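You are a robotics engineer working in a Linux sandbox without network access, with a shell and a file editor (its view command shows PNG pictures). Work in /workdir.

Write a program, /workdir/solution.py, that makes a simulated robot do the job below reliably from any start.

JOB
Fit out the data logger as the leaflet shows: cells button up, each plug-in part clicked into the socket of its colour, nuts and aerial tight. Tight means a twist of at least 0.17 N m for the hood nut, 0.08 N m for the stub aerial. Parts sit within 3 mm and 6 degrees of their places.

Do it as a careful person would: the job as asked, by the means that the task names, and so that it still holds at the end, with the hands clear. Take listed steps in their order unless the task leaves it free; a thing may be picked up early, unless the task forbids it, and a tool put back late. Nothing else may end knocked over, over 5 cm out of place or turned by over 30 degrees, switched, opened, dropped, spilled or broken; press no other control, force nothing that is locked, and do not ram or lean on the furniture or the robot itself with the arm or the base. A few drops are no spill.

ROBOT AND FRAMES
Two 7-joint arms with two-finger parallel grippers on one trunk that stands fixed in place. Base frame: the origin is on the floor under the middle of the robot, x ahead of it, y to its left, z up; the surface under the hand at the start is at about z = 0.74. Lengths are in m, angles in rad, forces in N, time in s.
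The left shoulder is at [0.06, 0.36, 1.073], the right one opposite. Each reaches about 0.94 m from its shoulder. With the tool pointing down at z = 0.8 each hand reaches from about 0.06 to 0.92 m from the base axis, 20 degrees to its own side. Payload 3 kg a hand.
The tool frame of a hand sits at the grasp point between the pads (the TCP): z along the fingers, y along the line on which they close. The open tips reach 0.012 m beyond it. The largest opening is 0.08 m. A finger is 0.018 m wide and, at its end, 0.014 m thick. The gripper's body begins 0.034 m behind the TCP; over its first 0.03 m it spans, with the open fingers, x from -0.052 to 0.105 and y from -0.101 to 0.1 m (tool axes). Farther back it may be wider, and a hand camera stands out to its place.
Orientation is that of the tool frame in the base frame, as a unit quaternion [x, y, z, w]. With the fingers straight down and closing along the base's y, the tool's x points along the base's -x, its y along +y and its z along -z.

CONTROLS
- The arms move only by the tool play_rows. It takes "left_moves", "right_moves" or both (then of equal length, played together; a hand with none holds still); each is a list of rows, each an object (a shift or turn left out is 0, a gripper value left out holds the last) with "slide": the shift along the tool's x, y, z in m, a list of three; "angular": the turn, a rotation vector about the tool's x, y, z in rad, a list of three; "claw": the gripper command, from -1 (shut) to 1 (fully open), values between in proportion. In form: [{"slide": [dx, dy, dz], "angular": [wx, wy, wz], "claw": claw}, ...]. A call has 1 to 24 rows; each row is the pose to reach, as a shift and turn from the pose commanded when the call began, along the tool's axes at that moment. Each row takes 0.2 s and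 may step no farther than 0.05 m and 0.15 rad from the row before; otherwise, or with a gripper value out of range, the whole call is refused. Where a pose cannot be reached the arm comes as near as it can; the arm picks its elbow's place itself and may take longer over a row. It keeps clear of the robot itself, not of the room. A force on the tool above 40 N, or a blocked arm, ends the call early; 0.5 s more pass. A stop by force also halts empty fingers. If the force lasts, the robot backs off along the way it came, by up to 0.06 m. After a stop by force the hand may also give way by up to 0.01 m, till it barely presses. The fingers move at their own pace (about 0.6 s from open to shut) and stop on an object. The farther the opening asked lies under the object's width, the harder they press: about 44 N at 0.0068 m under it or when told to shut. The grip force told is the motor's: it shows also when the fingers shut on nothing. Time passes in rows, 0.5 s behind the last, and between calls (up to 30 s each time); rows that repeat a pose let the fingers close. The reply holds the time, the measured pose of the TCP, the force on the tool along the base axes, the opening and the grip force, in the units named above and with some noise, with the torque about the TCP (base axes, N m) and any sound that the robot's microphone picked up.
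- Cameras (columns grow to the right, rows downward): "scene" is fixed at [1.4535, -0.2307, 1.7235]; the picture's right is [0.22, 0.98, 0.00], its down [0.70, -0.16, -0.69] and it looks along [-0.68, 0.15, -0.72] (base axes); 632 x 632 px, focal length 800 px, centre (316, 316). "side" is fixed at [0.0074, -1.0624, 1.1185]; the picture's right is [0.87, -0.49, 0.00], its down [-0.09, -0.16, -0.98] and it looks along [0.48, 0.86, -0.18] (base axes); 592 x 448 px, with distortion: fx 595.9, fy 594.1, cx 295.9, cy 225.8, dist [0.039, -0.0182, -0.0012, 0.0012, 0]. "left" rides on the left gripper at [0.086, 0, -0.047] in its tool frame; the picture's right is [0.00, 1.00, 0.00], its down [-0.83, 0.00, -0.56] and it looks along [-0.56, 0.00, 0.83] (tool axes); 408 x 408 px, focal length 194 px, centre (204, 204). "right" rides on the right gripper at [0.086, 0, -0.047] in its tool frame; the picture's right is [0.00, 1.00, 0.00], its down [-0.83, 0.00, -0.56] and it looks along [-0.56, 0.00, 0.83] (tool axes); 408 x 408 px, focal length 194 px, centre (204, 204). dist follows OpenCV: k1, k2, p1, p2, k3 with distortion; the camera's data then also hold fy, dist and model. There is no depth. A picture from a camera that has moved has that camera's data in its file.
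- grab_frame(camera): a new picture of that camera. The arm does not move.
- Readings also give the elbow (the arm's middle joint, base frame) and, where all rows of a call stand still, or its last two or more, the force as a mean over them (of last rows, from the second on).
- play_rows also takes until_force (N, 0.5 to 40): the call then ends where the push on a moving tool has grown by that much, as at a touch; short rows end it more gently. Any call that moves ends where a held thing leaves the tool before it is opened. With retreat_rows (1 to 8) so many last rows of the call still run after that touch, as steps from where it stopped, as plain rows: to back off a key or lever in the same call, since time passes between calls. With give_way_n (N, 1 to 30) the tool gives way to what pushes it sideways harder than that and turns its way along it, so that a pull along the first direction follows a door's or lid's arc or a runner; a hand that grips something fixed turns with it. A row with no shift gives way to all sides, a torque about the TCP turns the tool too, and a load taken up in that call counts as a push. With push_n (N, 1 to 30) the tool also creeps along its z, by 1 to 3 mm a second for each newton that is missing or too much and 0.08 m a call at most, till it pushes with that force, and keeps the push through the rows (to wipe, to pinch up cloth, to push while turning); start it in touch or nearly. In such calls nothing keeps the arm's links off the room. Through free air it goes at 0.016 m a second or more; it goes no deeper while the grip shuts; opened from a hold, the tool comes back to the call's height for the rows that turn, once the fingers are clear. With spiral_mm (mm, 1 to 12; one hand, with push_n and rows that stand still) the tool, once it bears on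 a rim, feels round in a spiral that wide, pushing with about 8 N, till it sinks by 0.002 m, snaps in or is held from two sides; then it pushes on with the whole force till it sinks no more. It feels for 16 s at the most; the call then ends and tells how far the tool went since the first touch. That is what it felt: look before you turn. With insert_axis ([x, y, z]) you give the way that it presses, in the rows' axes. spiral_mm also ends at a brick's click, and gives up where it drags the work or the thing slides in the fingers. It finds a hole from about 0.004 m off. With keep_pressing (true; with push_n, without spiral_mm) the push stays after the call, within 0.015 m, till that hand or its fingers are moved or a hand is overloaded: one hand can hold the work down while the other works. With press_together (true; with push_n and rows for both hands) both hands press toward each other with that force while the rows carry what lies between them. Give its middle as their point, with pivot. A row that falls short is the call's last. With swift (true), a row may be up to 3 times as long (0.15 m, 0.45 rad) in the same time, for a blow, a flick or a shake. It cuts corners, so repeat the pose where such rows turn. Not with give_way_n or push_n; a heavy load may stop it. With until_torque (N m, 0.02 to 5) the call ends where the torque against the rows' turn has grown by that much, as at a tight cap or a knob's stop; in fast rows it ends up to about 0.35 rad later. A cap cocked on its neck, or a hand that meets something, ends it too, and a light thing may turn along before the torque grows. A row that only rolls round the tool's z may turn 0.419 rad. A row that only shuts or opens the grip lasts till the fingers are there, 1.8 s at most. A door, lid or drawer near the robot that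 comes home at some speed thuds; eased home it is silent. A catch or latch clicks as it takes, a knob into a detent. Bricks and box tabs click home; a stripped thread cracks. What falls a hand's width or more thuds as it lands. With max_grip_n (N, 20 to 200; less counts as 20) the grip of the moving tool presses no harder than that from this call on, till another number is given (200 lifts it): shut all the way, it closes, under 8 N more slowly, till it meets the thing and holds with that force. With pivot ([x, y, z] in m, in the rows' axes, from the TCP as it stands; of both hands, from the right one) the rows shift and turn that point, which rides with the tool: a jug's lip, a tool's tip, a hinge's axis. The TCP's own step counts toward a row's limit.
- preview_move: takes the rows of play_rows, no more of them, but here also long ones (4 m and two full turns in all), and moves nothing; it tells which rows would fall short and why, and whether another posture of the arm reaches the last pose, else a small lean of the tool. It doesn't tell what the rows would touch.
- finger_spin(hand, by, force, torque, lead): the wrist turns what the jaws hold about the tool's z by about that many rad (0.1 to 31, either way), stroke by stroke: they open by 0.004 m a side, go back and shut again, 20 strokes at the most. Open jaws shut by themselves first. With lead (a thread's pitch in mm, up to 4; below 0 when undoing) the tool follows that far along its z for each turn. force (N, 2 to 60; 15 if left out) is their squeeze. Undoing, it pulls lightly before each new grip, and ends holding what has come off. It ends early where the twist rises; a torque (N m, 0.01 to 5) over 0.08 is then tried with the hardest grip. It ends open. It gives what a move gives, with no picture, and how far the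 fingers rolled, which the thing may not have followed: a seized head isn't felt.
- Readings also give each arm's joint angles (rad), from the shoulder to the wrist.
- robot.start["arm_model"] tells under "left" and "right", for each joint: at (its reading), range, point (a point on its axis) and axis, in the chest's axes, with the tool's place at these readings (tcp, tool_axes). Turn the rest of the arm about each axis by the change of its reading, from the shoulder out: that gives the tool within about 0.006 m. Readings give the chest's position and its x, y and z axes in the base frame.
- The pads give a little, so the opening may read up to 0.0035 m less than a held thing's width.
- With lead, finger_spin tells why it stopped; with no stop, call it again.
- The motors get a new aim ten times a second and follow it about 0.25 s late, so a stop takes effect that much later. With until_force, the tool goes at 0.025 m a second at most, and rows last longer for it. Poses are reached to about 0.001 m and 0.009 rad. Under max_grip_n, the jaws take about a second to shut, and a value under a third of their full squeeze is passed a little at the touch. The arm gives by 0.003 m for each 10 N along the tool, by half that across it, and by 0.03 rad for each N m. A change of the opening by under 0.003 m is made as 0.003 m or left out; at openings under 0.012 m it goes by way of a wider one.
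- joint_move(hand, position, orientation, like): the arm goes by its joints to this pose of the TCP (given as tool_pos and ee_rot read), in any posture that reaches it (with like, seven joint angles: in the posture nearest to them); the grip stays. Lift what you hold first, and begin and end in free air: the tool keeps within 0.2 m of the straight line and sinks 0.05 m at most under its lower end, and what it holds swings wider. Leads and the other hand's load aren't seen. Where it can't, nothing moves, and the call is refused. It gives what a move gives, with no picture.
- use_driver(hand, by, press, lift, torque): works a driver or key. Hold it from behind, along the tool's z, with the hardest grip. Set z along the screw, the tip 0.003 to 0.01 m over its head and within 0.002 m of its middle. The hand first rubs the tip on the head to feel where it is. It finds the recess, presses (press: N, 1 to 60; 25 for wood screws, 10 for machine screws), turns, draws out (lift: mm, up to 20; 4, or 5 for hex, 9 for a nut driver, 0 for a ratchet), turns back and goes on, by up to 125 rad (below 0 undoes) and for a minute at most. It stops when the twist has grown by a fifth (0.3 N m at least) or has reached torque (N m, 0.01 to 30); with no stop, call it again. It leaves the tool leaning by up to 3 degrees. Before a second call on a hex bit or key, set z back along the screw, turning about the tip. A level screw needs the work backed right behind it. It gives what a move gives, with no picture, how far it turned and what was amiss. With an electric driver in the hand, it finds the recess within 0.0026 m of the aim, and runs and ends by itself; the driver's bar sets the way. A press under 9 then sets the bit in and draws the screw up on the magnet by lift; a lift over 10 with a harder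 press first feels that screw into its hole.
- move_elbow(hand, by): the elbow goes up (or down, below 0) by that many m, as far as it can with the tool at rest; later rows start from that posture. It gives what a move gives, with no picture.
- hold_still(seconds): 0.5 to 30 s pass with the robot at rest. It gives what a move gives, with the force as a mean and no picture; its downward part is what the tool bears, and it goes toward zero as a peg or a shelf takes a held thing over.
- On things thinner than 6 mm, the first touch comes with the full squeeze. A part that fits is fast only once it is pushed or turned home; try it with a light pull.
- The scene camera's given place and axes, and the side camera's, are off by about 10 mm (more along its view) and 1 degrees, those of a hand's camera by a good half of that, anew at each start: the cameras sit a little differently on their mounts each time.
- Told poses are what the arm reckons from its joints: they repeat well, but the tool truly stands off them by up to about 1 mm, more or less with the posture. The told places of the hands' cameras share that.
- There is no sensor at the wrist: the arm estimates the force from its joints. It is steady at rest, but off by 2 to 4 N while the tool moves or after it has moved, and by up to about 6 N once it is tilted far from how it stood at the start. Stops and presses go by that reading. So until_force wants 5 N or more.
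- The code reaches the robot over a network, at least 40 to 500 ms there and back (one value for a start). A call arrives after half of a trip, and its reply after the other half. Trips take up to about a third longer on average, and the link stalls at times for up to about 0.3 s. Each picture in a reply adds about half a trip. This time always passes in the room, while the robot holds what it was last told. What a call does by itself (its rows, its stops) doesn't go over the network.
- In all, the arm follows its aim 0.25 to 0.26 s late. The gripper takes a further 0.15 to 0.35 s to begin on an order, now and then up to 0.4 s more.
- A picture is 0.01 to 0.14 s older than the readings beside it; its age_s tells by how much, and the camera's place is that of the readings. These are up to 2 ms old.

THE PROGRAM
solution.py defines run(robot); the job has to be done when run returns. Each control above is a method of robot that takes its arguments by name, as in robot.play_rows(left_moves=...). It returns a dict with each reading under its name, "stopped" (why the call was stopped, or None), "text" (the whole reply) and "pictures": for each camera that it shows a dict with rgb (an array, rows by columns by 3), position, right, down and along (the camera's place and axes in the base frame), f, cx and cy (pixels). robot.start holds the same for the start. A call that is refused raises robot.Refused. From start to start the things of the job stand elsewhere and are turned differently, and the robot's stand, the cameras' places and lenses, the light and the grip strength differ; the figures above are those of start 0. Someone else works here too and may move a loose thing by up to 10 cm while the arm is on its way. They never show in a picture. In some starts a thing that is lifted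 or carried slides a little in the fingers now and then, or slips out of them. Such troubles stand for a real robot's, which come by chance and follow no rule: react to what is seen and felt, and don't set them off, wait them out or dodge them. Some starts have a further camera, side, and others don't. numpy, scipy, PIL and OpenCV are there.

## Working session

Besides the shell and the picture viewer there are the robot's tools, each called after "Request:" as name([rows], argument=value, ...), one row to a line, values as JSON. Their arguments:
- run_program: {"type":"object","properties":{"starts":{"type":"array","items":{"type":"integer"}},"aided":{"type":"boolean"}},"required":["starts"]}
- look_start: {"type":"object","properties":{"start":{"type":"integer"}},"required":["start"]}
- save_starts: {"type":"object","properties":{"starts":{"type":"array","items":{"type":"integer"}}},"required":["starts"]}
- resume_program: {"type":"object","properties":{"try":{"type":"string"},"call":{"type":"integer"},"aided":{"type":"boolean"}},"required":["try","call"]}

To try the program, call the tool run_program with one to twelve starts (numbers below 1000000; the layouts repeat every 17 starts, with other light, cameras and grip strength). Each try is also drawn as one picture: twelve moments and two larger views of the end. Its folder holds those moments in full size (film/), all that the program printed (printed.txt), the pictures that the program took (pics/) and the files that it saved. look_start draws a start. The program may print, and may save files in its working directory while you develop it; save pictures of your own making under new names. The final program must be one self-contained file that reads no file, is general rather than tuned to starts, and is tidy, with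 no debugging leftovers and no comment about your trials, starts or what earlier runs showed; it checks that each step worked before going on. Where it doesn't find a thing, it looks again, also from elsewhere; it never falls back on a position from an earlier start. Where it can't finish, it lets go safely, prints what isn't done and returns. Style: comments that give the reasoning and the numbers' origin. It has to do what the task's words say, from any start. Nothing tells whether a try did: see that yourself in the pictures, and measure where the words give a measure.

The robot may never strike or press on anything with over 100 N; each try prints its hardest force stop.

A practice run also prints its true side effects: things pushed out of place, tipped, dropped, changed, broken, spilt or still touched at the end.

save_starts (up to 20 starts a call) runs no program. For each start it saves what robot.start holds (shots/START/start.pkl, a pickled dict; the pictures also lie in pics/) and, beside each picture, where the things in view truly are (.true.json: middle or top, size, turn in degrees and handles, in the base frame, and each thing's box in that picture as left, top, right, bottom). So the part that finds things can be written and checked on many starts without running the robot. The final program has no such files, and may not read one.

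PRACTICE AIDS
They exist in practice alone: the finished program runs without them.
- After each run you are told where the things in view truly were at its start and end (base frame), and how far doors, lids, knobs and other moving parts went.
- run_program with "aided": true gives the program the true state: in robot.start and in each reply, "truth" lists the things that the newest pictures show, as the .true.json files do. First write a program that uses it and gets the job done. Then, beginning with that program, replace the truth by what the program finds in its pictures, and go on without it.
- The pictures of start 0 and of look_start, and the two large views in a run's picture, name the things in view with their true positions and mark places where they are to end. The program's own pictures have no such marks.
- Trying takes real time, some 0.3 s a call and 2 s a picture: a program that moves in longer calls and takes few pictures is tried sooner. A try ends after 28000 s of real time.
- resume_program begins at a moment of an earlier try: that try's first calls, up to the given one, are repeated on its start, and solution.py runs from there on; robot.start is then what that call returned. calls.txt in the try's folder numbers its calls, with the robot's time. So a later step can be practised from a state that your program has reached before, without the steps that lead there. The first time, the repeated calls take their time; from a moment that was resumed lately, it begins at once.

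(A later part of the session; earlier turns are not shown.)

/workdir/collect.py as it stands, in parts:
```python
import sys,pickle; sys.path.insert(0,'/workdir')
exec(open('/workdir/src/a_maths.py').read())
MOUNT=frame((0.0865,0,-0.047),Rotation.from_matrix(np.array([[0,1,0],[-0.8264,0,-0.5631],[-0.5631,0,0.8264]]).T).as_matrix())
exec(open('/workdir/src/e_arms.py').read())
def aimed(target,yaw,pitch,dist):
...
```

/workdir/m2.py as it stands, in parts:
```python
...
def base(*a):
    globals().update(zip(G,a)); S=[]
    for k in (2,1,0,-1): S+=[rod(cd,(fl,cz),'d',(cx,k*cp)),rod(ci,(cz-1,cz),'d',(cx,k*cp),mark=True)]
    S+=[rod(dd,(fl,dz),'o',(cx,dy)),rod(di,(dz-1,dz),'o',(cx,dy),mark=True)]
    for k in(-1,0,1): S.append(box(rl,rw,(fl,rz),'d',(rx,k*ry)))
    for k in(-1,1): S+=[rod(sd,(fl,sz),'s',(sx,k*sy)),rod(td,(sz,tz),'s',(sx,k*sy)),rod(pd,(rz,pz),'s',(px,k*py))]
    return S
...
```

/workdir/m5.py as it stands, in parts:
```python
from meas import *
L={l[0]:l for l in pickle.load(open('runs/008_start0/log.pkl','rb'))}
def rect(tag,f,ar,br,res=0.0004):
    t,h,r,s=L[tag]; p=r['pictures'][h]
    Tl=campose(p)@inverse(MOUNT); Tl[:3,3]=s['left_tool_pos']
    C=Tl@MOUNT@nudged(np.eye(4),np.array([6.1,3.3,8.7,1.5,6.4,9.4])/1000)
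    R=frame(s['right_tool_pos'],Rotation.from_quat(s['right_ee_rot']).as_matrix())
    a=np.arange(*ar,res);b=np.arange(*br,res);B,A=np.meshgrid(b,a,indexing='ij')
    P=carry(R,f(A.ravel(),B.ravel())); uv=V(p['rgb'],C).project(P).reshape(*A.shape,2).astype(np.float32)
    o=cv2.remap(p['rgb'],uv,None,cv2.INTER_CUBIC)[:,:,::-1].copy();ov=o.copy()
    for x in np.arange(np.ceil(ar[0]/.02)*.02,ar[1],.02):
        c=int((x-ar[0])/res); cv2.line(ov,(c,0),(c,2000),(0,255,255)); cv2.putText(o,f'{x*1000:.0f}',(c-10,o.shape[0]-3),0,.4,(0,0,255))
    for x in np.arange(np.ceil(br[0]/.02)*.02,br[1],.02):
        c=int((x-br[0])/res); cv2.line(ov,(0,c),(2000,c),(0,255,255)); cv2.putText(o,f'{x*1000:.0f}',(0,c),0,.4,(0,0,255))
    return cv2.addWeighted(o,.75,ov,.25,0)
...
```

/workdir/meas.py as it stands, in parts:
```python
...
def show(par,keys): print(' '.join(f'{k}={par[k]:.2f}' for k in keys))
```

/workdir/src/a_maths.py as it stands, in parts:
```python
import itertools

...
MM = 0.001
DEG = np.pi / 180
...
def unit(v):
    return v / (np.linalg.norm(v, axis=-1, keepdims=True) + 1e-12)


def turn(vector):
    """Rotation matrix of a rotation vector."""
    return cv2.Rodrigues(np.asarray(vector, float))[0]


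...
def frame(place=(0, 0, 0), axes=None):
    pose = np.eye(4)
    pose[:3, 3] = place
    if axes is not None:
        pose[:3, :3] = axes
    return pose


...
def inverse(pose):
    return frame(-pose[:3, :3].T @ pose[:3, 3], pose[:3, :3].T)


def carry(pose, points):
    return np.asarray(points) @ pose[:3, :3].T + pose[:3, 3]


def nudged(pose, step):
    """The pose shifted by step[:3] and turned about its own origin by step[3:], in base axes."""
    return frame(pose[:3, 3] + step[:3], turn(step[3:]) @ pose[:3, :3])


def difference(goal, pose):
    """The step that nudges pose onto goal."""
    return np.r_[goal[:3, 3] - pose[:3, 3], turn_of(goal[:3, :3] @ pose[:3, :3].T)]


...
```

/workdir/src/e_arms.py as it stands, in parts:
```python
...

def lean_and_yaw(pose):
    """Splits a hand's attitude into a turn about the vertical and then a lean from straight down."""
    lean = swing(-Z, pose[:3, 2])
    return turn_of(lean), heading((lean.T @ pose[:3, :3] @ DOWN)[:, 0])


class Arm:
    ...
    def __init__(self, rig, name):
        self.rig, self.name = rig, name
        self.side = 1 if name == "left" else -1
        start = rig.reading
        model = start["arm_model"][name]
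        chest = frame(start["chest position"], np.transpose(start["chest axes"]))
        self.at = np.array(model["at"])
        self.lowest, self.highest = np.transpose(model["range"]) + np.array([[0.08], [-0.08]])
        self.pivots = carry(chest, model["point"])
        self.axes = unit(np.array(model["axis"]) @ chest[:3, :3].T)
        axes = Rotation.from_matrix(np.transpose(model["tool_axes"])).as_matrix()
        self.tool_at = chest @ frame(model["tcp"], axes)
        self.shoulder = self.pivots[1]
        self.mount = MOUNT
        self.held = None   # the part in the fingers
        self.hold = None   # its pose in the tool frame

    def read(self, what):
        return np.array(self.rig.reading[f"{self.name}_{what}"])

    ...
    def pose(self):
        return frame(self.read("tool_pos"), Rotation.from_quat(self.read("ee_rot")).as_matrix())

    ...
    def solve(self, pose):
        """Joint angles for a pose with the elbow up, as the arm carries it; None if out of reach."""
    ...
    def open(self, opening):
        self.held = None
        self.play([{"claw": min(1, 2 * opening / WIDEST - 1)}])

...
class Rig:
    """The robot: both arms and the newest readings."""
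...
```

```bash
cd /workdir
cat > src/b_solids.py <<'EOF'


# ---------------------------------------------------------------- solids and shapes

class Solid:
    """A convex piece between two outlines with equally many corners (given in mm).

    A mark is only the upper outline, such as the rim of a hole. A plain solid takes up room,
    but its edges are not looked for.
    """

    def __init__(self, lower, upper, colour, smooth=False, plain=False, mark=False):
        self.lower, self.upper = np.array(lower, float) * MM, np.array(upper, float) * MM
        self.colour, self.smooth, self.plain, self.mark = colour, smooth, plain, mark
        self.corners = np.vstack([self.lower, self.upper])
        self.middle = self.corners.mean(0)
        self.radius = np.linalg.norm(self.corners - self.middle, axis=1).max()
        along = np.roll(self.lower, -1, 0) - self.lower
        cap = np.cross(along[0], along[1])
        normals = unit(np.vstack([np.cross(along, self.upper - self.lower), cap, cap]))
        on_face = np.vstack([self.lower, self.lower[0], self.upper[0]])
        outward = np.sign(np.sum(normals * (on_face - self.middle), 1))
        self.normals = normals * outward[:, None]
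        self.offsets = np.sum(self.normals * on_face, 1)

    def edges(self):
        """Each edge as (from, to, one face, other face, only seen as a silhouette)."""
        n = len(self.lower)
        for i in range(n):
            j = (i + 1) % n
            yield self.upper[i], self.upper[j], i, n + 1, False
            if not self.mark:
                yield self.lower[i], self.lower[j], i, n, False
                yield self.lower[i], self.upper[i], i, (i - 1) % n, self.smooth

    def skin(self, spacing):
        """Points spread over the faces, each with its normal and the area it stands for."""
        n = len(self.lower)
        quads = [(self.lower[i], self.lower[(i + 1) % n], self.upper[i], self.upper[(i + 1) % n], i)
                 for i in range(n)]
        for face, rim in ((n, self.lower), (n + 1, self.upper)):
            hub = rim.mean(0)
            quads += ([(hub, hub, rim[i], rim[(i + 2) % n], face) for i in range(0, n, 2)]
                      if self.smooth else [(rim[0], rim[1], rim[3], rim[2], face)])
        for a, b, c, d, face in quads:
            for v in spread(np.linalg.norm(c - a), spacing):
                left, right = a + v * (c - a), b + v * (d - b)
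                across = spread(np.linalg.norm(right - left), spacing)
                count = len(across) * len(spread(np.linalg.norm(c - a), spacing))
                area = np.linalg.norm(np.cross(right - left, c - a)) / count
                for u in across:
                    yield np.r_[left + u * (right - left), self.normals[face], area]

    def gap(self, points):
        """How far the points lie outside (below 0: inside); a little short near corners."""
        return (points @ self.normals.T - self.offsets).max(-1)

    def hides(self, points, eye):
        """Which points lie behind or inside this solid, as seen from the eye."""
        height = points @ self.normals.T - self.offsets + 0.25 * MM
        rate = (eye - points) @ self.normals.T
        crossing = -height / np.where(abs(rate) < 1e-12, 1e-12, rate)
        enters = np.where(rate < 0, crossing, 0).max(1)
        leaves = np.where(rate >= 0, crossing, 1).min(1)
        return leaves > np.maximum(enters, 0)


def spread(length, spacing):
    """Fractions of a length, evenly spread and about that far apart."""
    count = max(1, round(length / spacing))
    return (np.arange(count) + 0.5) / count


def box(x, y, z, colour, at=(0, 0), foot=None, foot_at=None, **flags):
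    """A block x by y from z[0] up to z[1]; foot is its lower outline where that differs."""
    def outline(size, middle, height):
        return [(middle[0] + i * size[0] / 2, middle[1] + j * size[1] / 2, height)
                for i, j in ((-1, -1), (1, -1), (1, 1), (-1, 1))]
    return Solid(outline(foot or (x, y), foot_at or at, z[0]), outline((x, y), at, z[1]),
                 colour, **flags)


def rod(diameter, z, colour, at=(0, 0), foot=None, **flags):
    """An upright cylinder, or a cone where the foot's diameter differs."""
    angles = np.arange(20) * np.pi / 10

    def outline(d, height):
        r = d / 2 * 1.006  # a 20-sided outline then lies as much outside the circle as inside
        return np.c_[at[0] + r * np.cos(angles), at[1] + r * np.sin(angles), np.full(20, height)]
    return Solid(outline(foot or diameter, z[0]), outline(diameter, z[1]), colour,
                 smooth=True, **flags)


def sphere_directions(count):
    """Evenly spread directions, along a golden-angle spiral."""
    heights = 1 - 2 * (np.arange(count) + 0.5) / count
    angles, radii = np.arange(count) * np.pi * (3 - 5 ** 0.5), np.sqrt(1 - heights ** 2)
    return np.c_[radii * np.cos(angles), radii * np.sin(angles), heights]


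DIRECTIONS = sphere_directions(300)


class Shape:
    """A rigid thing made of solids, with points along its edges and over its skin."""

    def __init__(self, solids, spacing=3 * MM):
        self.solids, self.spacing = [s for s in solids if not s.mark], spacing
        self.corners = np.vstack([s.corners for s in self.solids])
        self.radius = np.linalg.norm(self.corners, axis=1).max()
        rows = [np.r_[a + t * (b - a), unit(b - a), solid.normals[one], solid.normals[other],
                      smooth, np.linalg.norm(b - a) / len(spread(np.linalg.norm(b - a), spacing / 2))]
                for solid in solids if not solid.plain
                for a, b, one, other, smooth in solid.edges()
                for t in spread(np.linalg.norm(b - a), spacing / 2)]
        rows = np.reshape(rows, (-1, 14))
        self.points, self.tangents, self.one, self.other = np.split(rows[:, :12], 4, axis=1)
        self.smooth, self.lengths = rows[:, 12] > 0, rows[:, 13]

    def gap(self, points):
        return np.min([s.gap(points) for s in self.solids], 0)

    def hides(self, points, eye):
        hidden = np.zeros(len(points), bool)
        sight = unit(points - eye)
        for solid in self.solids:
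            to_middle = solid.middle - eye
            near = to_middle @ to_middle - (sight @ to_middle) ** 2 < solid.radius ** 2
            if near.any():
                hidden[near] |= solid.hides(points[near], eye)
        return hidden

    def visible_edges(self, eye):
        """Indices of the edge points seen from the eye, and which of them are silhouette."""
        sight = eye - self.points
        one, other = np.sum(sight * self.one, 1) > 0, np.sum(sight * self.other, 1) > 0
        seen = np.flatnonzero(np.where(self.smooth, one != other, one | other))
        seen = seen[~self.hides(self.points[seen], eye)]
        return seen, (one != other)[seen]

    @cached_property
    def skin(self):
        """Outer surface: points, normals, areas and indices into COLOURS."""
        rows = np.array([np.r_[row, list(COLOURS).index(solid.colour)] for solid in self.solids
                         for row in solid.skin(self.spacing)])
        rows = rows[self.gap(rows[:, :3] + 0.1 * MM * rows[:, 3:6]) > 0]
        return rows[:, :3], rows[:, 3:6], rows[:, 6], rows[:, 7].astype(int)

    @cached_property
    def aspects(self):
        """What shows from each of DIRECTIONS, so that many poses can be scored at once.

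        Gives a sample of skin points and one of edge points, with the area and the length that
        each point of them stands for.
        """
        points, normals, areas, _ = self.skin
        count, aspects = 64, []
        for direction in DIRECTIONS:
            eye = direction * max(0.15, 2 * self.radius)
            shown = np.maximum(np.sum(unit(eye - points) * normals, 1), 0) * areas
            shown[self.hides(points, eye)] = 0
            seen, outline = self.visible_edges(eye)
            # Edges between two faces of one colour are often too faint to count fully.
            lengths = self.lengths[seen] * np.where(outline, 1, 0.4) * np.linalg.norm(
                np.cross(self.tangents[seen], direction), axis=1)
            aspects.append((evenly(shown, count), shown.sum() / count,
                            seen[evenly(lengths, count)], lengths.sum() / count))
        return [np.array(column) for column in zip(*aspects)]


def evenly(weights, count):
    """Picks so many indices, each as often as its weight deserves."""
    return np.searchsorted(np.cumsum(weights), (np.arange(count) + 0.5) / count * weights.sum())
EOF
sed -i 's/^import itertools/import itertools\nfrom functools import cached_property, lru_cache/' src/a_maths.py
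cat > src/c_kit.py <<'EOF'


# ---------------------------------------------------------------- the kit and the hand
# All sizes are in mm, measured in close-up pictures. The kit's frame lies on the mat under the
# middle of the base, x toward the leaflet. A part's z is its axis, upward when it is fitted.

CUPS = [(36, y) for y in (80, 40, 0, -40)]
RING = (36, -80)
STUDS = [(0, 111), (0, -111)]
MAT_THICKNESS = 10 * MM

BASE = Shape(
    [box(144, 260, (0, 8), "white", plain=True)]
    + [box(14, 262, (0, 14), "white", (x, 0), plain=True) for x in (-73, 73)]
    + [box(160, 14, (0, 14), "white", (0, y), plain=True) for y in (-131, 131)]
    + [rod(33.8, (8, 22.8), "black", at) for at in CUPS]
    + [rod(27, (22, 22.8), "black", at, mark=True) for at in CUPS]
    + [rod(27.5, (8, 19), "orange", RING), rod(20.6, (18, 19), "orange", RING, mark=True)]
    + [box(47.6, 9.6, (8, 19.2), "black", (-32, y)) for y in (-91, 0, 91)]
    + [rod(4, (19, 25), "silver", (-18, y), plain=True) for y in (-91, 91)]
    + [rod(12, (8, 69), "silver", at) for at in STUDS]
    + [rod(5.8, (69, 85.5), "silver", at) for at in STUDS], spacing=5 * MM)

# Empty holders for the plug-in parts, and the two bars on which the board lies at first.
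FIXTURES = Shape(
    [box(12.5, length, (0, 9), "silver", at) for at, length in (
        ((-75, -210), 17.4), ((-75, -255), 17.4), ((-75, -300), 20.4), ((-20, -210), 17.4),
        ((-20, -255), 14.4), ((-20, -300), 17.4), ((35, -255), 26.4))]
    + [box(36, 6, (0, 12), "silver", (147, y), plain=True) for y in (-60, 60)])

MAT = Shape([box(315, 710, (-10, 0), "mat", (32.5, -5), plain=True)], spacing=20 * MM)

# The leaflet leans back by 30 degrees; slabs stand in for its slope.
LEAFLET = Shape([box(200, 430, (-10, z), "white", (307 + 0.577 * (z - 12), 0), plain=True)
                 for z in range(2, 266, 12)])

# Each socket's place along the board and its length, from the board's middle.
SOCKETS = {"red": (72, 17.4), "yellow": (49, 17.4), "white": (26, 17.4), "blue": (3, 17.4),
           "pink": (-19, 14.4), "black": (-42, 20.2), "silver": (-70, 26.3)}
SOCKET_X, SOCKET_TOP = -6, 11.2


@lru_cache(maxsize=None)
def hand_shape(opening):
    """The hand in its tool frame, at an opening given in whole tenths of a millimetre."""
    solids = [box(42, 202, (-112, -34), "white", plain=True),
              box(26, 32, (-82, -45), "black", (-40, 0), plain=True),
              box(38, 28, (-84, -47), "black", (95, 0), plain=True),
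              box(60, 12, (-98, -66), "black", (50, 0), plain=True)]
    for side in (-1, 1):
        face = opening / 20
        solids += [box(18, 9, (-5, 10.3), "black", (0, side * (face + 4.7))),
                   box(18, 5, (-6, 11), "white", (0, side * (face + 11.6)), plain=True),
                   box(18, 6, (-24, -6), "white", (0, side * (face + 11.2)), foot=(22, 10),
                       foot_at=(0, side * (face + 21)), plain=True),
                   box(22, 16, (-34, -24), "white", (0, side * (face + 18)), plain=True)]
    return Shape(solids)


class Kind:
    """A sort of loose part.

    grip: the TCP's height on the axis and the width between the pads when it is fitted.
    foot: the height up to which a giving hand may cover it, and its width and thickness there.
    waist: the height of its thickest piece, that piece's width, thickness and length.
    """

    def __init__(self, name, solids, grip, foot=None, waist=None, rests=(), spacing=3 * MM):
        self.name, self.shape = name, Shape(solids, spacing)
        self.colour = max(self.shape.solids, key=lambda solid: solid.radius).colour
        self.is_round = all(solid.smooth for solid in solids)
        self.grip, self.foot, self.waist = (np.array(v or ()) * MM for v in (grip, foot, waist))
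        self.bottom, self.top = self.shape.corners[:, 2].min(), self.shape.corners[:, 2].max()
        self.rests = [np.eye(3)] + [turn(np.array(rest) * DEG) for rest in rests]


ON_FACE, ON_SIDE, ON_HEAD = (90, 0, 0), (0, 90, 0), (180, 0, 0)


def plug_in(name, colour, width, length, tongue="black"):
    """A plug or module: a body 12 mm thick on a tongue 8.4 mm long."""
    tip = -length / 2
    shoulder = tip + 8.4
    solids = [box(width - 0.3, 11.6, (shoulder, length / 2), colour),
              box(width - 5, 6, (tip, shoulder), tongue)]
    # The fingertips (12 mm beyond the TCP) stay 3 mm above the socket.
    return Kind(name, solids, grip=(shoulder + 15, 12), foot=(shoulder - 1.5, width - 5, 6),
                waist=(4.2, width, 12, length - 8.4), rests=(ON_FACE, ON_SIDE, ON_HEAD))


CELL = Kind("cell", [rod(26, (-25, 11), "purple"), rod(26, (11, 23), "white"),
                     rod(8, (23, 25), "silver", plain=True)],
            grip=(23, 26), foot=(4, 26, 26), waist=(0, 26, 26, 48), rests=(ON_FACE, ON_HEAD))
CANISTER = Kind("desiccant canister", [rod(19.8, (-18, 9.7), "orange"), rod(20, (9.7, 17.6), "white")],
                grip=(18, 20), foot=(2, 20, 20), waist=(0, 20, 20, 36), rests=(ON_FACE, ON_HEAD))
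PLUGS = [plug_in(f"{colour} plug", colour, 16, 25) for colour in ("blue", "white", "yellow", "red")]
MODULES = [plug_in("radio module", "silver", 25, 36), plug_in("memory module", "black", 19, 32),
           plug_in("fuse", "pink", 13, 22, tongue="gold")]
NUT = Kind("nut", [rod(14.6, (-10, -1), "black"), rod(25, (-1, 9.8), "black")],
           grip=(10, 24), foot=(-2.5, 14.5, 14.5), waist=(4.5, 24, 24, 11), rests=(ON_FACE, ON_HEAD))
AERIAL = Kind("aerial", [rod(23, (-33, -19.5), "black"), rod(16, (-19.5, -16.5), "black", foot=23),
                         rod(11.8, (-16.5, 31), "black", foot=16),
                         rod(6, (31, 34), "black", foot=11.8, plain=True)],
              grip=(17, 13), foot=(2, 15, 15), waist=(-4, 15, 15, 24), rests=(ON_FACE, (96, 0, 0)))
BOARD = Kind("circuit board",
             [box(50.4, 194, (0, 2), "green")]
             + [box(12.5, length, (2, SOCKET_TOP), colour, (SOCKET_X, y))
                for colour, (y, length) in SOCKETS.items()]
             + [rod(5.7, (1, 2), "black", (14, y), mark=True) for y in (-91, 91)],
             grip=(16.5, 12.5), spacing=4 * MM)
# The hood's walls are see-through, so that only its top makes good edges.
HOOD = Kind("hood",
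            [box(144, 260, (0, 63), "clear", plain=True), box(144, 260, (63, 65), "white", plain=True),
             box(144, 260, (64, 65), "white", mark=True), box(24, 54.3, (65, 82.4), "black"),
             rod(7.5, (82.4, 92.4), "gold")]
            + [rod(7.8, (64, 65), "black", at, mark=True) for at in STUDS],
            grip=(79, 26), spacing=6 * MM)
EOF
cat > src/d_vision.py <<'EOF'


# ---------------------------------------------------------------- pictures

COLOURS = dict.fromkeys("mat table clear white silver black red yellow blue pink purple orange gold green".split())


class Thing:
    """A shape at a pose in the base frame."""

    def __init__(self, shape, pose):
        self.shape, self.pose = shape, pose

    def hides(self, points, eye):
        back = inverse(self.pose)
        return self.shape.hides(carry(back, points), carry(back, eye))


def sample(image, pixels):
    """The image's values between its pixels, for an array of rows of (column, row) pairs."""
    return cv2.remap(image, pixels.astype(np.float32), None, cv2.INTER_LINEAR,
                     borderMode=cv2.BORDER_REPLICATE)


class View:
    """A picture from a hand camera."""

    def __init__(self, arm, picture):
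        self.arm = arm
        # The camera's told axes have more digits than the tool's quaternion.
        axes = told_pose(picture)[:3, :3] @ arm.told_mount[:3, :3].T
        self.tool = frame(arm.pose[:3, 3], axes)
        self.hand = Thing(hand_shape(round(arm.width * 1e4)), self.tool)
        self.f, self.centre = picture["f"], np.array([picture["cx"], picture["cy"]]) - 0.5
        self.rgb = cv2.GaussianBlur(np.asarray(picture["rgb"], np.float32), (0, 0), 0.7)
        self.size = np.array(self.rgb.shape[1::-1])

    @property
    def camera(self):
        return self.tool @ self.arm.mount

    @property
    def eye(self):
        return self.camera[:3, 3]

    def pixels(self, local):
        """Where points given in the camera's frame show."""
        return local[..., :2] / np.maximum(local[..., 2:], 5 * MM) * self.f + self.centre

    def project(self, points):
        return self.pixels(carry(inverse(self.camera), points))

    def within(self, pixels, border=4):
        return np.all((pixels > border) & (pixels < self.size - 1 - border), -1)

    def outline(self, solid, pose):
        return cv2.convexHull(np.round(self.project(carry(pose, solid.corners))).astype(np.int32))

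    def nearest_edges(self, points, tangents, reach):
        """Looks across each projected edge point for the edge in the picture.

        Gives the direction looked along, how many pixels off the edge lies and how sure it is.
        """
        pixels = self.project(points)
        along = unit(self.project(points + 0.1 * MM * tangents) - pixels)
        across = along[:, ::-1] * (-1, 1)
        steps = np.arange(-reach - 1, reach + 1.01, 0.5)
        line = pixels[:, None] + steps[:, None] * across[:, None]
        profile = sum(sample(self.rgb, line + k * along[:, None]) for k in (-1, 0, 1)) / 3
        slope = np.linalg.norm(profile[:, 2:] - profile[:, :-2], axis=2)
        # The same contrast makes a smaller step in a dark place.
        strength = slope[:, 1:-1] / (0.04 * profile[:, 2:-2].mean(2) + 4)
        peak = (slope[:, 1:-1] >= slope[:, 2:]) & (slope[:, 1:-1] > slope[:, :-2])
        merit = peak * strength / (strength + 2) * np.exp(-(steps[2:-2] / reach) ** 2)
        rows, best = np.arange(len(points)), merit.argmax(1)
        before, top, after = (slope[rows, best + k] for k in range(3))
        fine = np.clip(0.25 * (before - after) / np.minimum(before - 2 * top + after, -1e-6), -1, 1)
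        strength = strength[rows, best] * peak[rows, best]
        return across, steps[best + 2] + fine, strength ** 2 / (strength ** 2 + 1)


def edge_equations(thing, view, reach, screens):
    """For each visible edge point: its place, its pixel shift per metre, its offset and weight."""
    shape, eye = thing.shape, view.eye
    seen, outline = shape.visible_edges(carry(inverse(thing.pose), eye))
    points = carry(thing.pose, shape.points[seen])
    keep = view.within(view.project(points))
    for screen in screens:
        if screen is not thing:
            keep &= ~screen.hides(points, eye)
    seen, outline, points = seen[keep], outline[keep], points[keep]
    if not len(seen):
        return points, points, np.zeros(0), np.zeros(0)
    tangents = shape.tangents[seen] @ thing.pose[:3, :3].T
    across, offsets, sure = view.nearest_edges(points, tangents, reach)
    local = carry(inverse(view.camera), points)
    rates = np.c_[across, -np.sum(across * local[:, :2], 1) / local[:, 2]] * view.f / local[:, 2:]
    # Neighbouring points share their errors: a stretch of about six pixels counts once.
    stretch = shape.lengths[seen] * np.linalg.norm(np.cross(tangents, unit(points - eye)), axis=1)
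    weights = sure * np.where(outline, 1, 0.5) * np.minimum(stretch * view.f / local[:, 2] / 6, 1)
    return points, rates @ view.camera[:3, :3].T, offsets, weights


def robust_step(rows, offsets, weights, prior, drift, reach):
    """Least squares that discounts stray edges; prior and drift hold the unknowns near their start."""
    step = np.zeros(len(drift))
    for _ in range(6):
        trust = weights / (1 + ((offsets - rows @ step) / (0.3 * reach)) ** 2) / 0.5 ** 2
        step = np.linalg.solve(rows.T @ (rows * trust[:, None]) + prior,
                               rows.T @ (offsets * trust) - prior @ drift)
    return step


def leeway(shifts, turns, axes=np.eye(3)):
    """Information matrix of a pose that may be off by so many mm and degrees along these axes."""
    sigmas = np.r_[np.broadcast_to(shifts, 3) * MM, np.broadcast_to(turns, 3) * DEG]
    both = np.kron(np.eye(2), axes)
    return both @ np.diag(sigmas ** -2.0) @ both.T


def fit_edges(thing, views, prior, screens=(), reaches=(3, 2, 1.5), anchor=None):
    """Moves the thing until its edges lie on those in the pictures."""
    anchor = thing.pose if anchor is None else anchor
    for reach in reaches:
        found = [edge_equations(thing, view, reach, [view.hand, *screens]) for view in views]
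        points, rates, offsets, weights = map(np.concatenate, zip(*found))
        rows = np.c_[rates, np.cross(points - thing.pose[:3, 3], rates)]
        step = robust_step(rows, offsets, weights, prior, difference(thing.pose, anchor), reach)
        thing.pose = nudged(thing.pose, step)


def fit_mount(arm, base, views, reaches):
    """Fits the camera's place on the hand, and the base's pose, to the base and the pads."""
    prior = np.zeros((12, 12))
    prior[:6, :6], prior[6:, 6:] = leeway(20, (0.05, 0.05, 5)), leeway(10, 1.5)
    anchor = base.pose
    for reach in reaches:
        found = []
        for view, on_hand in itertools.product(views, (False, True)):
            thing = view.hand if on_hand else base
            points, rates, offsets, weights = edge_equations(thing, view, reach, [view.hand])
            of_base = np.c_[rates, np.cross(points - base.pose[:3, 3], rates)] * (not on_hand)
            of_mount = -np.c_[rates, np.cross(points - view.eye, rates)]
            found.append((np.c_[of_base, of_mount @ np.kron(np.eye(2), view.tool[:3, :3])],
                          offsets, weights))
        drift = np.r_[difference(base.pose, anchor), difference(arm.mount, arm.told_mount)]
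        step = robust_step(*map(np.concatenate, zip(*found)), prior, drift, reach)
        base.pose, arm.mount = nudged(base.pose, step[:6]), nudged(arm.mount, step[6:])
EOF
python - <<'EOF'
import re
s=open('/workdir/src/e_arms.py').read()
s=s.replace("        self.mount = MOUNT\n","        self.told_mount = inverse(self.pose) @ told_pose(start[\"pictures\"][name])\n        self.mount = self.told_mount   # the camera in the tool frame, until it is calibrated\n")
s=s.replace("def lean_and_yaw(pose):",'''def told_pose(picture):
    axes = np.transpose([picture["right"], picture["down"], picture["along"]])
    return frame(picture["position"], Rotation.from_matrix(axes).as_matrix())


def lean_and_yaw(pose):''')
open('/workdir/src/e_arms.py','w').write(s)
EOF
cat > lib.py <<'EOF'
# offline helpers: loads src/*.py into this namespace
import glob,pickle,time,sys
for _f in sorted(glob.glob('/workdir/src/*.py')): exec(compile(open(_f).read(),_f,'exec'))
np.set_printoptions(precision=2,suppress=True,linewidth=170)
def load(path):
    kit,start,log=pickle.load(open(path+'/log.pkl','rb'))
    class Rb: pass
    Rb.start=start; rig=Rig(Rb); out=[]
    for tag,h,r,s in log:
        rig.reading=s; a=rig.arms[h=='right']; v=View(a,r['pictures'][h]); v.tag=tag; v.truth=r.get('truth'); v.raw=r['pictures'][h]['rgb']; out.append(v)
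    return kit,rig,out
def draw(v,things,sc=3,crop=None,flip=True):
    im=cv2.resize(v.raw[:,:,::-1],None,fx=sc,fy=sc,interpolation=cv2.INTER_CUBIC).copy()
    for t in things:
        i,_=t.shape.visible_edges(carry(inverse(t.pose),v.eye))
        for p in v.project(carry(t.pose,t.shape.points[i])):
            if abs(p).max()<2000: cv2.circle(im,tuple(np.round((p+0.5)*sc-0.5).astype(int)),1 if sc>2.5 else 0,(0,255,0),-1)
    if crop is not None:
        c=v.project(crop[0]); r=crop[1]*v.f/np.linalg.norm(crop[0]-v.eye)
        im=cv2.getRectSubPix(im,(int(2*r*sc),int(2*r*sc)),tuple(np.clip(c,0,407)*sc))
    return im[::-1,::-1] if flip else im
def tile(ims,cols,size,name='v/a.png',tags=None):
    o=[]
    for i,im in enumerate(ims):
        k=min(size/im.shape[1],size/im.shape[0]); r=cv2.resize(im,None,fx=k,fy=k,interpolation=cv2.INTER_AREA if k<1 else cv2.INTER_LINEAR)[:size,:size]
        if r.ndim==2: r=np.dstack([r]*3)
        c=np.zeros((size,size,3),np.uint8); c[:r.shape[0],:r.shape[1]]=r
        if tags: cv2.putText(c,str(tags[i]),(3,14),0,0.45,(0,255,255),1)
        o.append(c)
    while len(o)%cols: o.append(o[0]*0)
    cv2.imwrite('/workdir/'+name,np.vstack([np.hstack(o[i:i+cols]) for i in range(0,len(o),cols)]))
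EOF
```

```text
(no output)
```

```bash
cd /workdir; ls; wc -l src/*.py lib.py
```

```text
__pycache__
ba.py
cal0.pkl
collect.py
dev.py
kin.py
lib.py
m1.py
m2.pkl
m2.py
m3.pkl
m3.py
m4.py
m5.py
meas.py
pics
runs
shots
solution.py
src
start0
tr.py
v
vw.py
   92 src/a_maths.py
  173 src/b_solids.py
  117 src/c_kit.py
  148 src/d_vision.py
  172 src/e_arms.py
   31 lib.py
  733 total
```

```bash
cd /workdir; cat src/a_maths.py src/b_solids.py
```

```text
import itertools
from functools import cached_property, lru_cache

import cv2
import numpy as np
from scipy.spatial.transform import Rotation

MM = 0.001
DEG = np.pi / 180
X, Y, Z = np.eye(3)


# ---------------------------------------------------------------- rigid motions

def unit(v):
    return v / (np.linalg.norm(v, axis=-1, keepdims=True) + 1e-12)


def turn(vector):
    """Rotation matrix of a rotation vector."""
    return cv2.Rodrigues(np.asarray(vector, float))[0]


def turn_of(matrix):
    """Rotation vector of a rotation matrix."""
    return Rotation.from_matrix(matrix[:3, :3]).as_rotvec()


def frame(place=(0, 0, 0), axes=None):
    pose = np.eye(4)
    pose[:3, 3] = place
    if axes is not None:
        pose[:3, :3] = axes
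    return pose


def shift(x=0.0, y=0.0, z=0.0):
    return frame((x, y, z))


def spin(vector):
    return frame(axes=turn(vector))


def inverse(pose):
    return frame(-pose[:3, :3].T @ pose[:3, 3], pose[:3, :3].T)


def carry(pose, points):
    return np.asarray(points) @ pose[:3, :3].T + pose[:3, 3]


def nudged(pose, step):
    """The pose shifted by step[:3] and turned about its own origin by step[3:], in base axes."""
    return frame(pose[:3, 3] + step[:3], turn(step[3:]) @ pose[:3, :3])


def difference(goal, pose):
    """The step that nudges pose onto goal."""
    return np.r_[goal[:3, 3] - pose[:3, 3], turn_of(goal[:3, :3] @ pose[:3, :3].T)]


def distance(a, b):
    return np.linalg.norm(a[:3, 3] - b[:3, 3])


def angle_between(a, b):
    return np.arccos(np.clip(unit(a) @ unit(b), -1, 1))


def swing(a, b):
    """The least rotation that takes direction a to direction b."""
    return turn(unit(np.cross(a, b)) * angle_between(a, b))


def heading(v):
    return np.arctan2(v[1], v[0])


def wrapped(angle):
    return (angle + np.pi) % (2 * np.pi) - np.pi


# Fingers down, closing along the base's y, the hand camera on the robot's side.
DOWN = np.diag([-1.0, 1.0, -1.0])


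def hand_pose(place, yaw=0.0, pitch=0.0):
    """A downward hand; positive pitch turns its camera toward looking straight down."""
    return frame(place, turn(yaw * Z) @ turn(pitch * Y) @ DOWN)




# ---------------------------------------------------------------- solids and shapes

class Solid:
    """A convex piece between two outlines with equally many corners (given in mm).

    A mark is only the upper outline, such as the rim of a hole. A plain solid takes up room,
    but its edges are not looked for.
    """

    def __init__(self, lower, upper, colour, smooth=False, plain=False, mark=False):
        self.lower, self.upper = np.array(lower, float) * MM, np.array(upper, float) * MM
        self.colour, self.smooth, self.plain, self.mark = colour, smooth, plain, mark
        self.corners = np.vstack([self.lower, self.upper])
        self.middle = self.corners.mean(0)
        self.radius = np.linalg.norm(self.corners - self.middle, axis=1).max()
        along = np.roll(self.lower, -1, 0) - self.lower
        cap = np.cross(along[0], along[1])
        normals = unit(np.vstack([np.cross(along, self.upper - self.lower), cap, cap]))
        on_face = np.vstack([self.lower, self.lower[0], self.upper[0]])
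        outward = np.sign(np.sum(normals * (on_face - self.middle), 1))
        self.normals = normals * outward[:, None]
        self.offsets = np.sum(self.normals * on_face, 1)

    def edges(self):
        """Each edge as (from, to, one face, other face, only seen as a silhouette)."""
        n = len(self.lower)
        for i in range(n):
            j = (i + 1) % n
            yield self.upper[i], self.upper[j], i, n + 1, False
            if not self.mark:
                yield self.lower[i], self.lower[j], i, n, False
                yield self.lower[i], self.upper[i], i, (i - 1) % n, self.smooth

    def skin(self, spacing):
        """Points spread over the faces, each with its normal and the area it stands for."""
        n = len(self.lower)
        quads = [(self.lower[i], self.lower[(i + 1) % n], self.upper[i], self.upper[(i + 1) % n], i)
                 for i in range(n)]
        for face, rim in ((n, self.lower), (n + 1, self.upper)):
            hub = rim.mean(0)
            quads += ([(hub, hub, rim[i], rim[(i + 2) % n], face) for i in range(0, n, 2)]
                      if self.smooth else [(rim[0], rim[1], rim[3], rim[2], face)])
        for a, b, c, d, face in quads:
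            for v in spread(np.linalg.norm(c - a), spacing):
                left, right = a + v * (c - a), b + v * (d - b)
                across = spread(np.linalg.norm(right - left), spacing)
                count = len(across) * len(spread(np.linalg.norm(c - a), spacing))
                area = np.linalg.norm(np.cross(right - left, c - a)) / count
                for u in across:
                    yield np.r_[left + u * (right - left), self.normals[face], area]

    def gap(self, points):
        """How far the points lie outside (below 0: inside); a little short near corners."""
        return (points @ self.normals.T - self.offsets).max(-1)

    def hides(self, points, eye):
        """Which points lie behind or inside this solid, as seen from the eye."""
        height = points @ self.normals.T - self.offsets + 0.25 * MM
        rate = (eye - points) @ self.normals.T
        crossing = -height / np.where(abs(rate) < 1e-12, 1e-12, rate)
        enters = np.where(rate < 0, crossing, 0).max(1)
        leaves = np.where(rate >= 0, crossing, 1).min(1)
        return leaves > np.maximum(enters, 0)


def spread(length, spacing):
    """Fractions of a length, evenly spread and about that far apart."""
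    count = max(1, round(length / spacing))
    return (np.arange(count) + 0.5) / count


def box(x, y, z, colour, at=(0, 0), foot=None, foot_at=None, **flags):
    """A block x by y from z[0] up to z[1]; foot is its lower outline where that differs."""
    def outline(size, middle, height):
        return [(middle[0] + i * size[0] / 2, middle[1] + j * size[1] / 2, height)
                for i, j in ((-1, -1), (1, -1), (1, 1), (-1, 1))]
    return Solid(outline(foot or (x, y), foot_at or at, z[0]), outline((x, y), at, z[1]),
                 colour, **flags)


def rod(diameter, z, colour, at=(0, 0), foot=None, **flags):
    """An upright cylinder, or a cone where the foot's diameter differs."""
    angles = np.arange(20) * np.pi / 10

    def outline(d, height):
        r = d / 2 * 1.006  # a 20-sided outline then lies as much outside the circle as inside
        return np.c_[at[0] + r * np.cos(angles), at[1] + r * np.sin(angles), np.full(20, height)]
    return Solid(outline(foot or diameter, z[0]), outline(diameter, z[1]), colour,
                 smooth=True, **flags)


def sphere_directions(count):
    """Evenly spread directions, along a golden-angle spiral."""
    heights = 1 - 2 * (np.arange(count) + 0.5) / count
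    angles, radii = np.arange(count) * np.pi * (3 - 5 ** 0.5), np.sqrt(1 - heights ** 2)
    return np.c_[radii * np.cos(angles), radii * np.sin(angles), heights]


DIRECTIONS = sphere_directions(300)


class Shape:
    """A rigid thing made of solids, with points along its edges and over its skin."""

    def __init__(self, solids, spacing=3 * MM):
        self.solids, self.spacing = [s for s in solids if not s.mark], spacing
        self.corners = np.vstack([s.corners for s in self.solids])
        self.radius = np.linalg.norm(self.corners, axis=1).max()
        rows = [np.r_[a + t * (b - a), unit(b - a), solid.normals[one], solid.normals[other],
                      smooth, np.linalg.norm(b - a) / len(spread(np.linalg.norm(b - a), spacing / 2))]
                for solid in solids if not solid.plain
                for a, b, one, other, smooth in solid.edges()
                for t in spread(np.linalg.norm(b - a), spacing / 2)]
        rows = np.reshape(rows, (-1, 14))
        self.points, self.tangents, self.one, self.other = np.split(rows[:, :12], 4, axis=1)
        self.smooth, self.lengths = rows[:, 12] > 0, rows[:, 13]

    def gap(self, points):
        return np.min([s.gap(points) for s in self.solids], 0)

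    def hides(self, points, eye):
        hidden = np.zeros(len(points), bool)
        sight = unit(points - eye)
        for solid in self.solids:
            to_middle = solid.middle - eye
            near = to_middle @ to_middle - (sight @ to_middle) ** 2 < solid.radius ** 2
            if near.any():
                hidden[near] |= solid.hides(points[near], eye)
        return hidden

    def visible_edges(self, eye):
        """Indices of the edge points seen from the eye, and which of them are silhouette."""
        sight = eye - self.points
        one, other = np.sum(sight * self.one, 1) > 0, np.sum(sight * self.other, 1) > 0
        seen = np.flatnonzero(np.where(self.smooth, one != other, one | other))
        seen = seen[~self.hides(self.points[seen], eye)]
        return seen, (one != other)[seen]

    @cached_property
    def skin(self):
        """Outer surface: points, normals, areas and indices into COLOURS."""
        rows = np.array([np.r_[row, list(COLOURS).index(solid.colour)] for solid in self.solids
                         for row in solid.skin(self.spacing)])
        rows = rows[self.gap(rows[:, :3] + 0.1 * MM * rows[:, 3:6]) > 0]
        return rows[:, :3], rows[:, 3:6], rows[:, 6], rows[:, 7].astype(int)

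    @cached_property
    def aspects(self):
        """What shows from each of DIRECTIONS, so that many poses can be scored at once.

        Gives a sample of skin points and one of edge points, with the area and the length that
        each point of them stands for.
        """
        points, normals, areas, _ = self.skin
        count, aspects = 64, []
        for direction in DIRECTIONS:
            eye = direction * max(0.15, 2 * self.radius)
            shown = np.maximum(np.sum(unit(eye - points) * normals, 1), 0) * areas
            shown[self.hides(points, eye)] = 0
            seen, outline = self.visible_edges(eye)
            # Edges between two faces of one colour are often too faint to count fully.
            lengths = self.lengths[seen] * np.where(outline, 1, 0.4) * np.linalg.norm(
                np.cross(self.tangents[seen], direction), axis=1)
            aspects.append((evenly(shown, count), shown.sum() / count,
                            seen[evenly(lengths, count)], lengths.sum() / count))
        return [np.array(column) for column in zip(*aspects)]


def evenly(weights, count):
    """Picks so many indices, each as often as its weight deserves."""
    return np.searchsorted(np.cumsum(weights), (np.arange(count) + 0.5) / count * weights.sum())
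```

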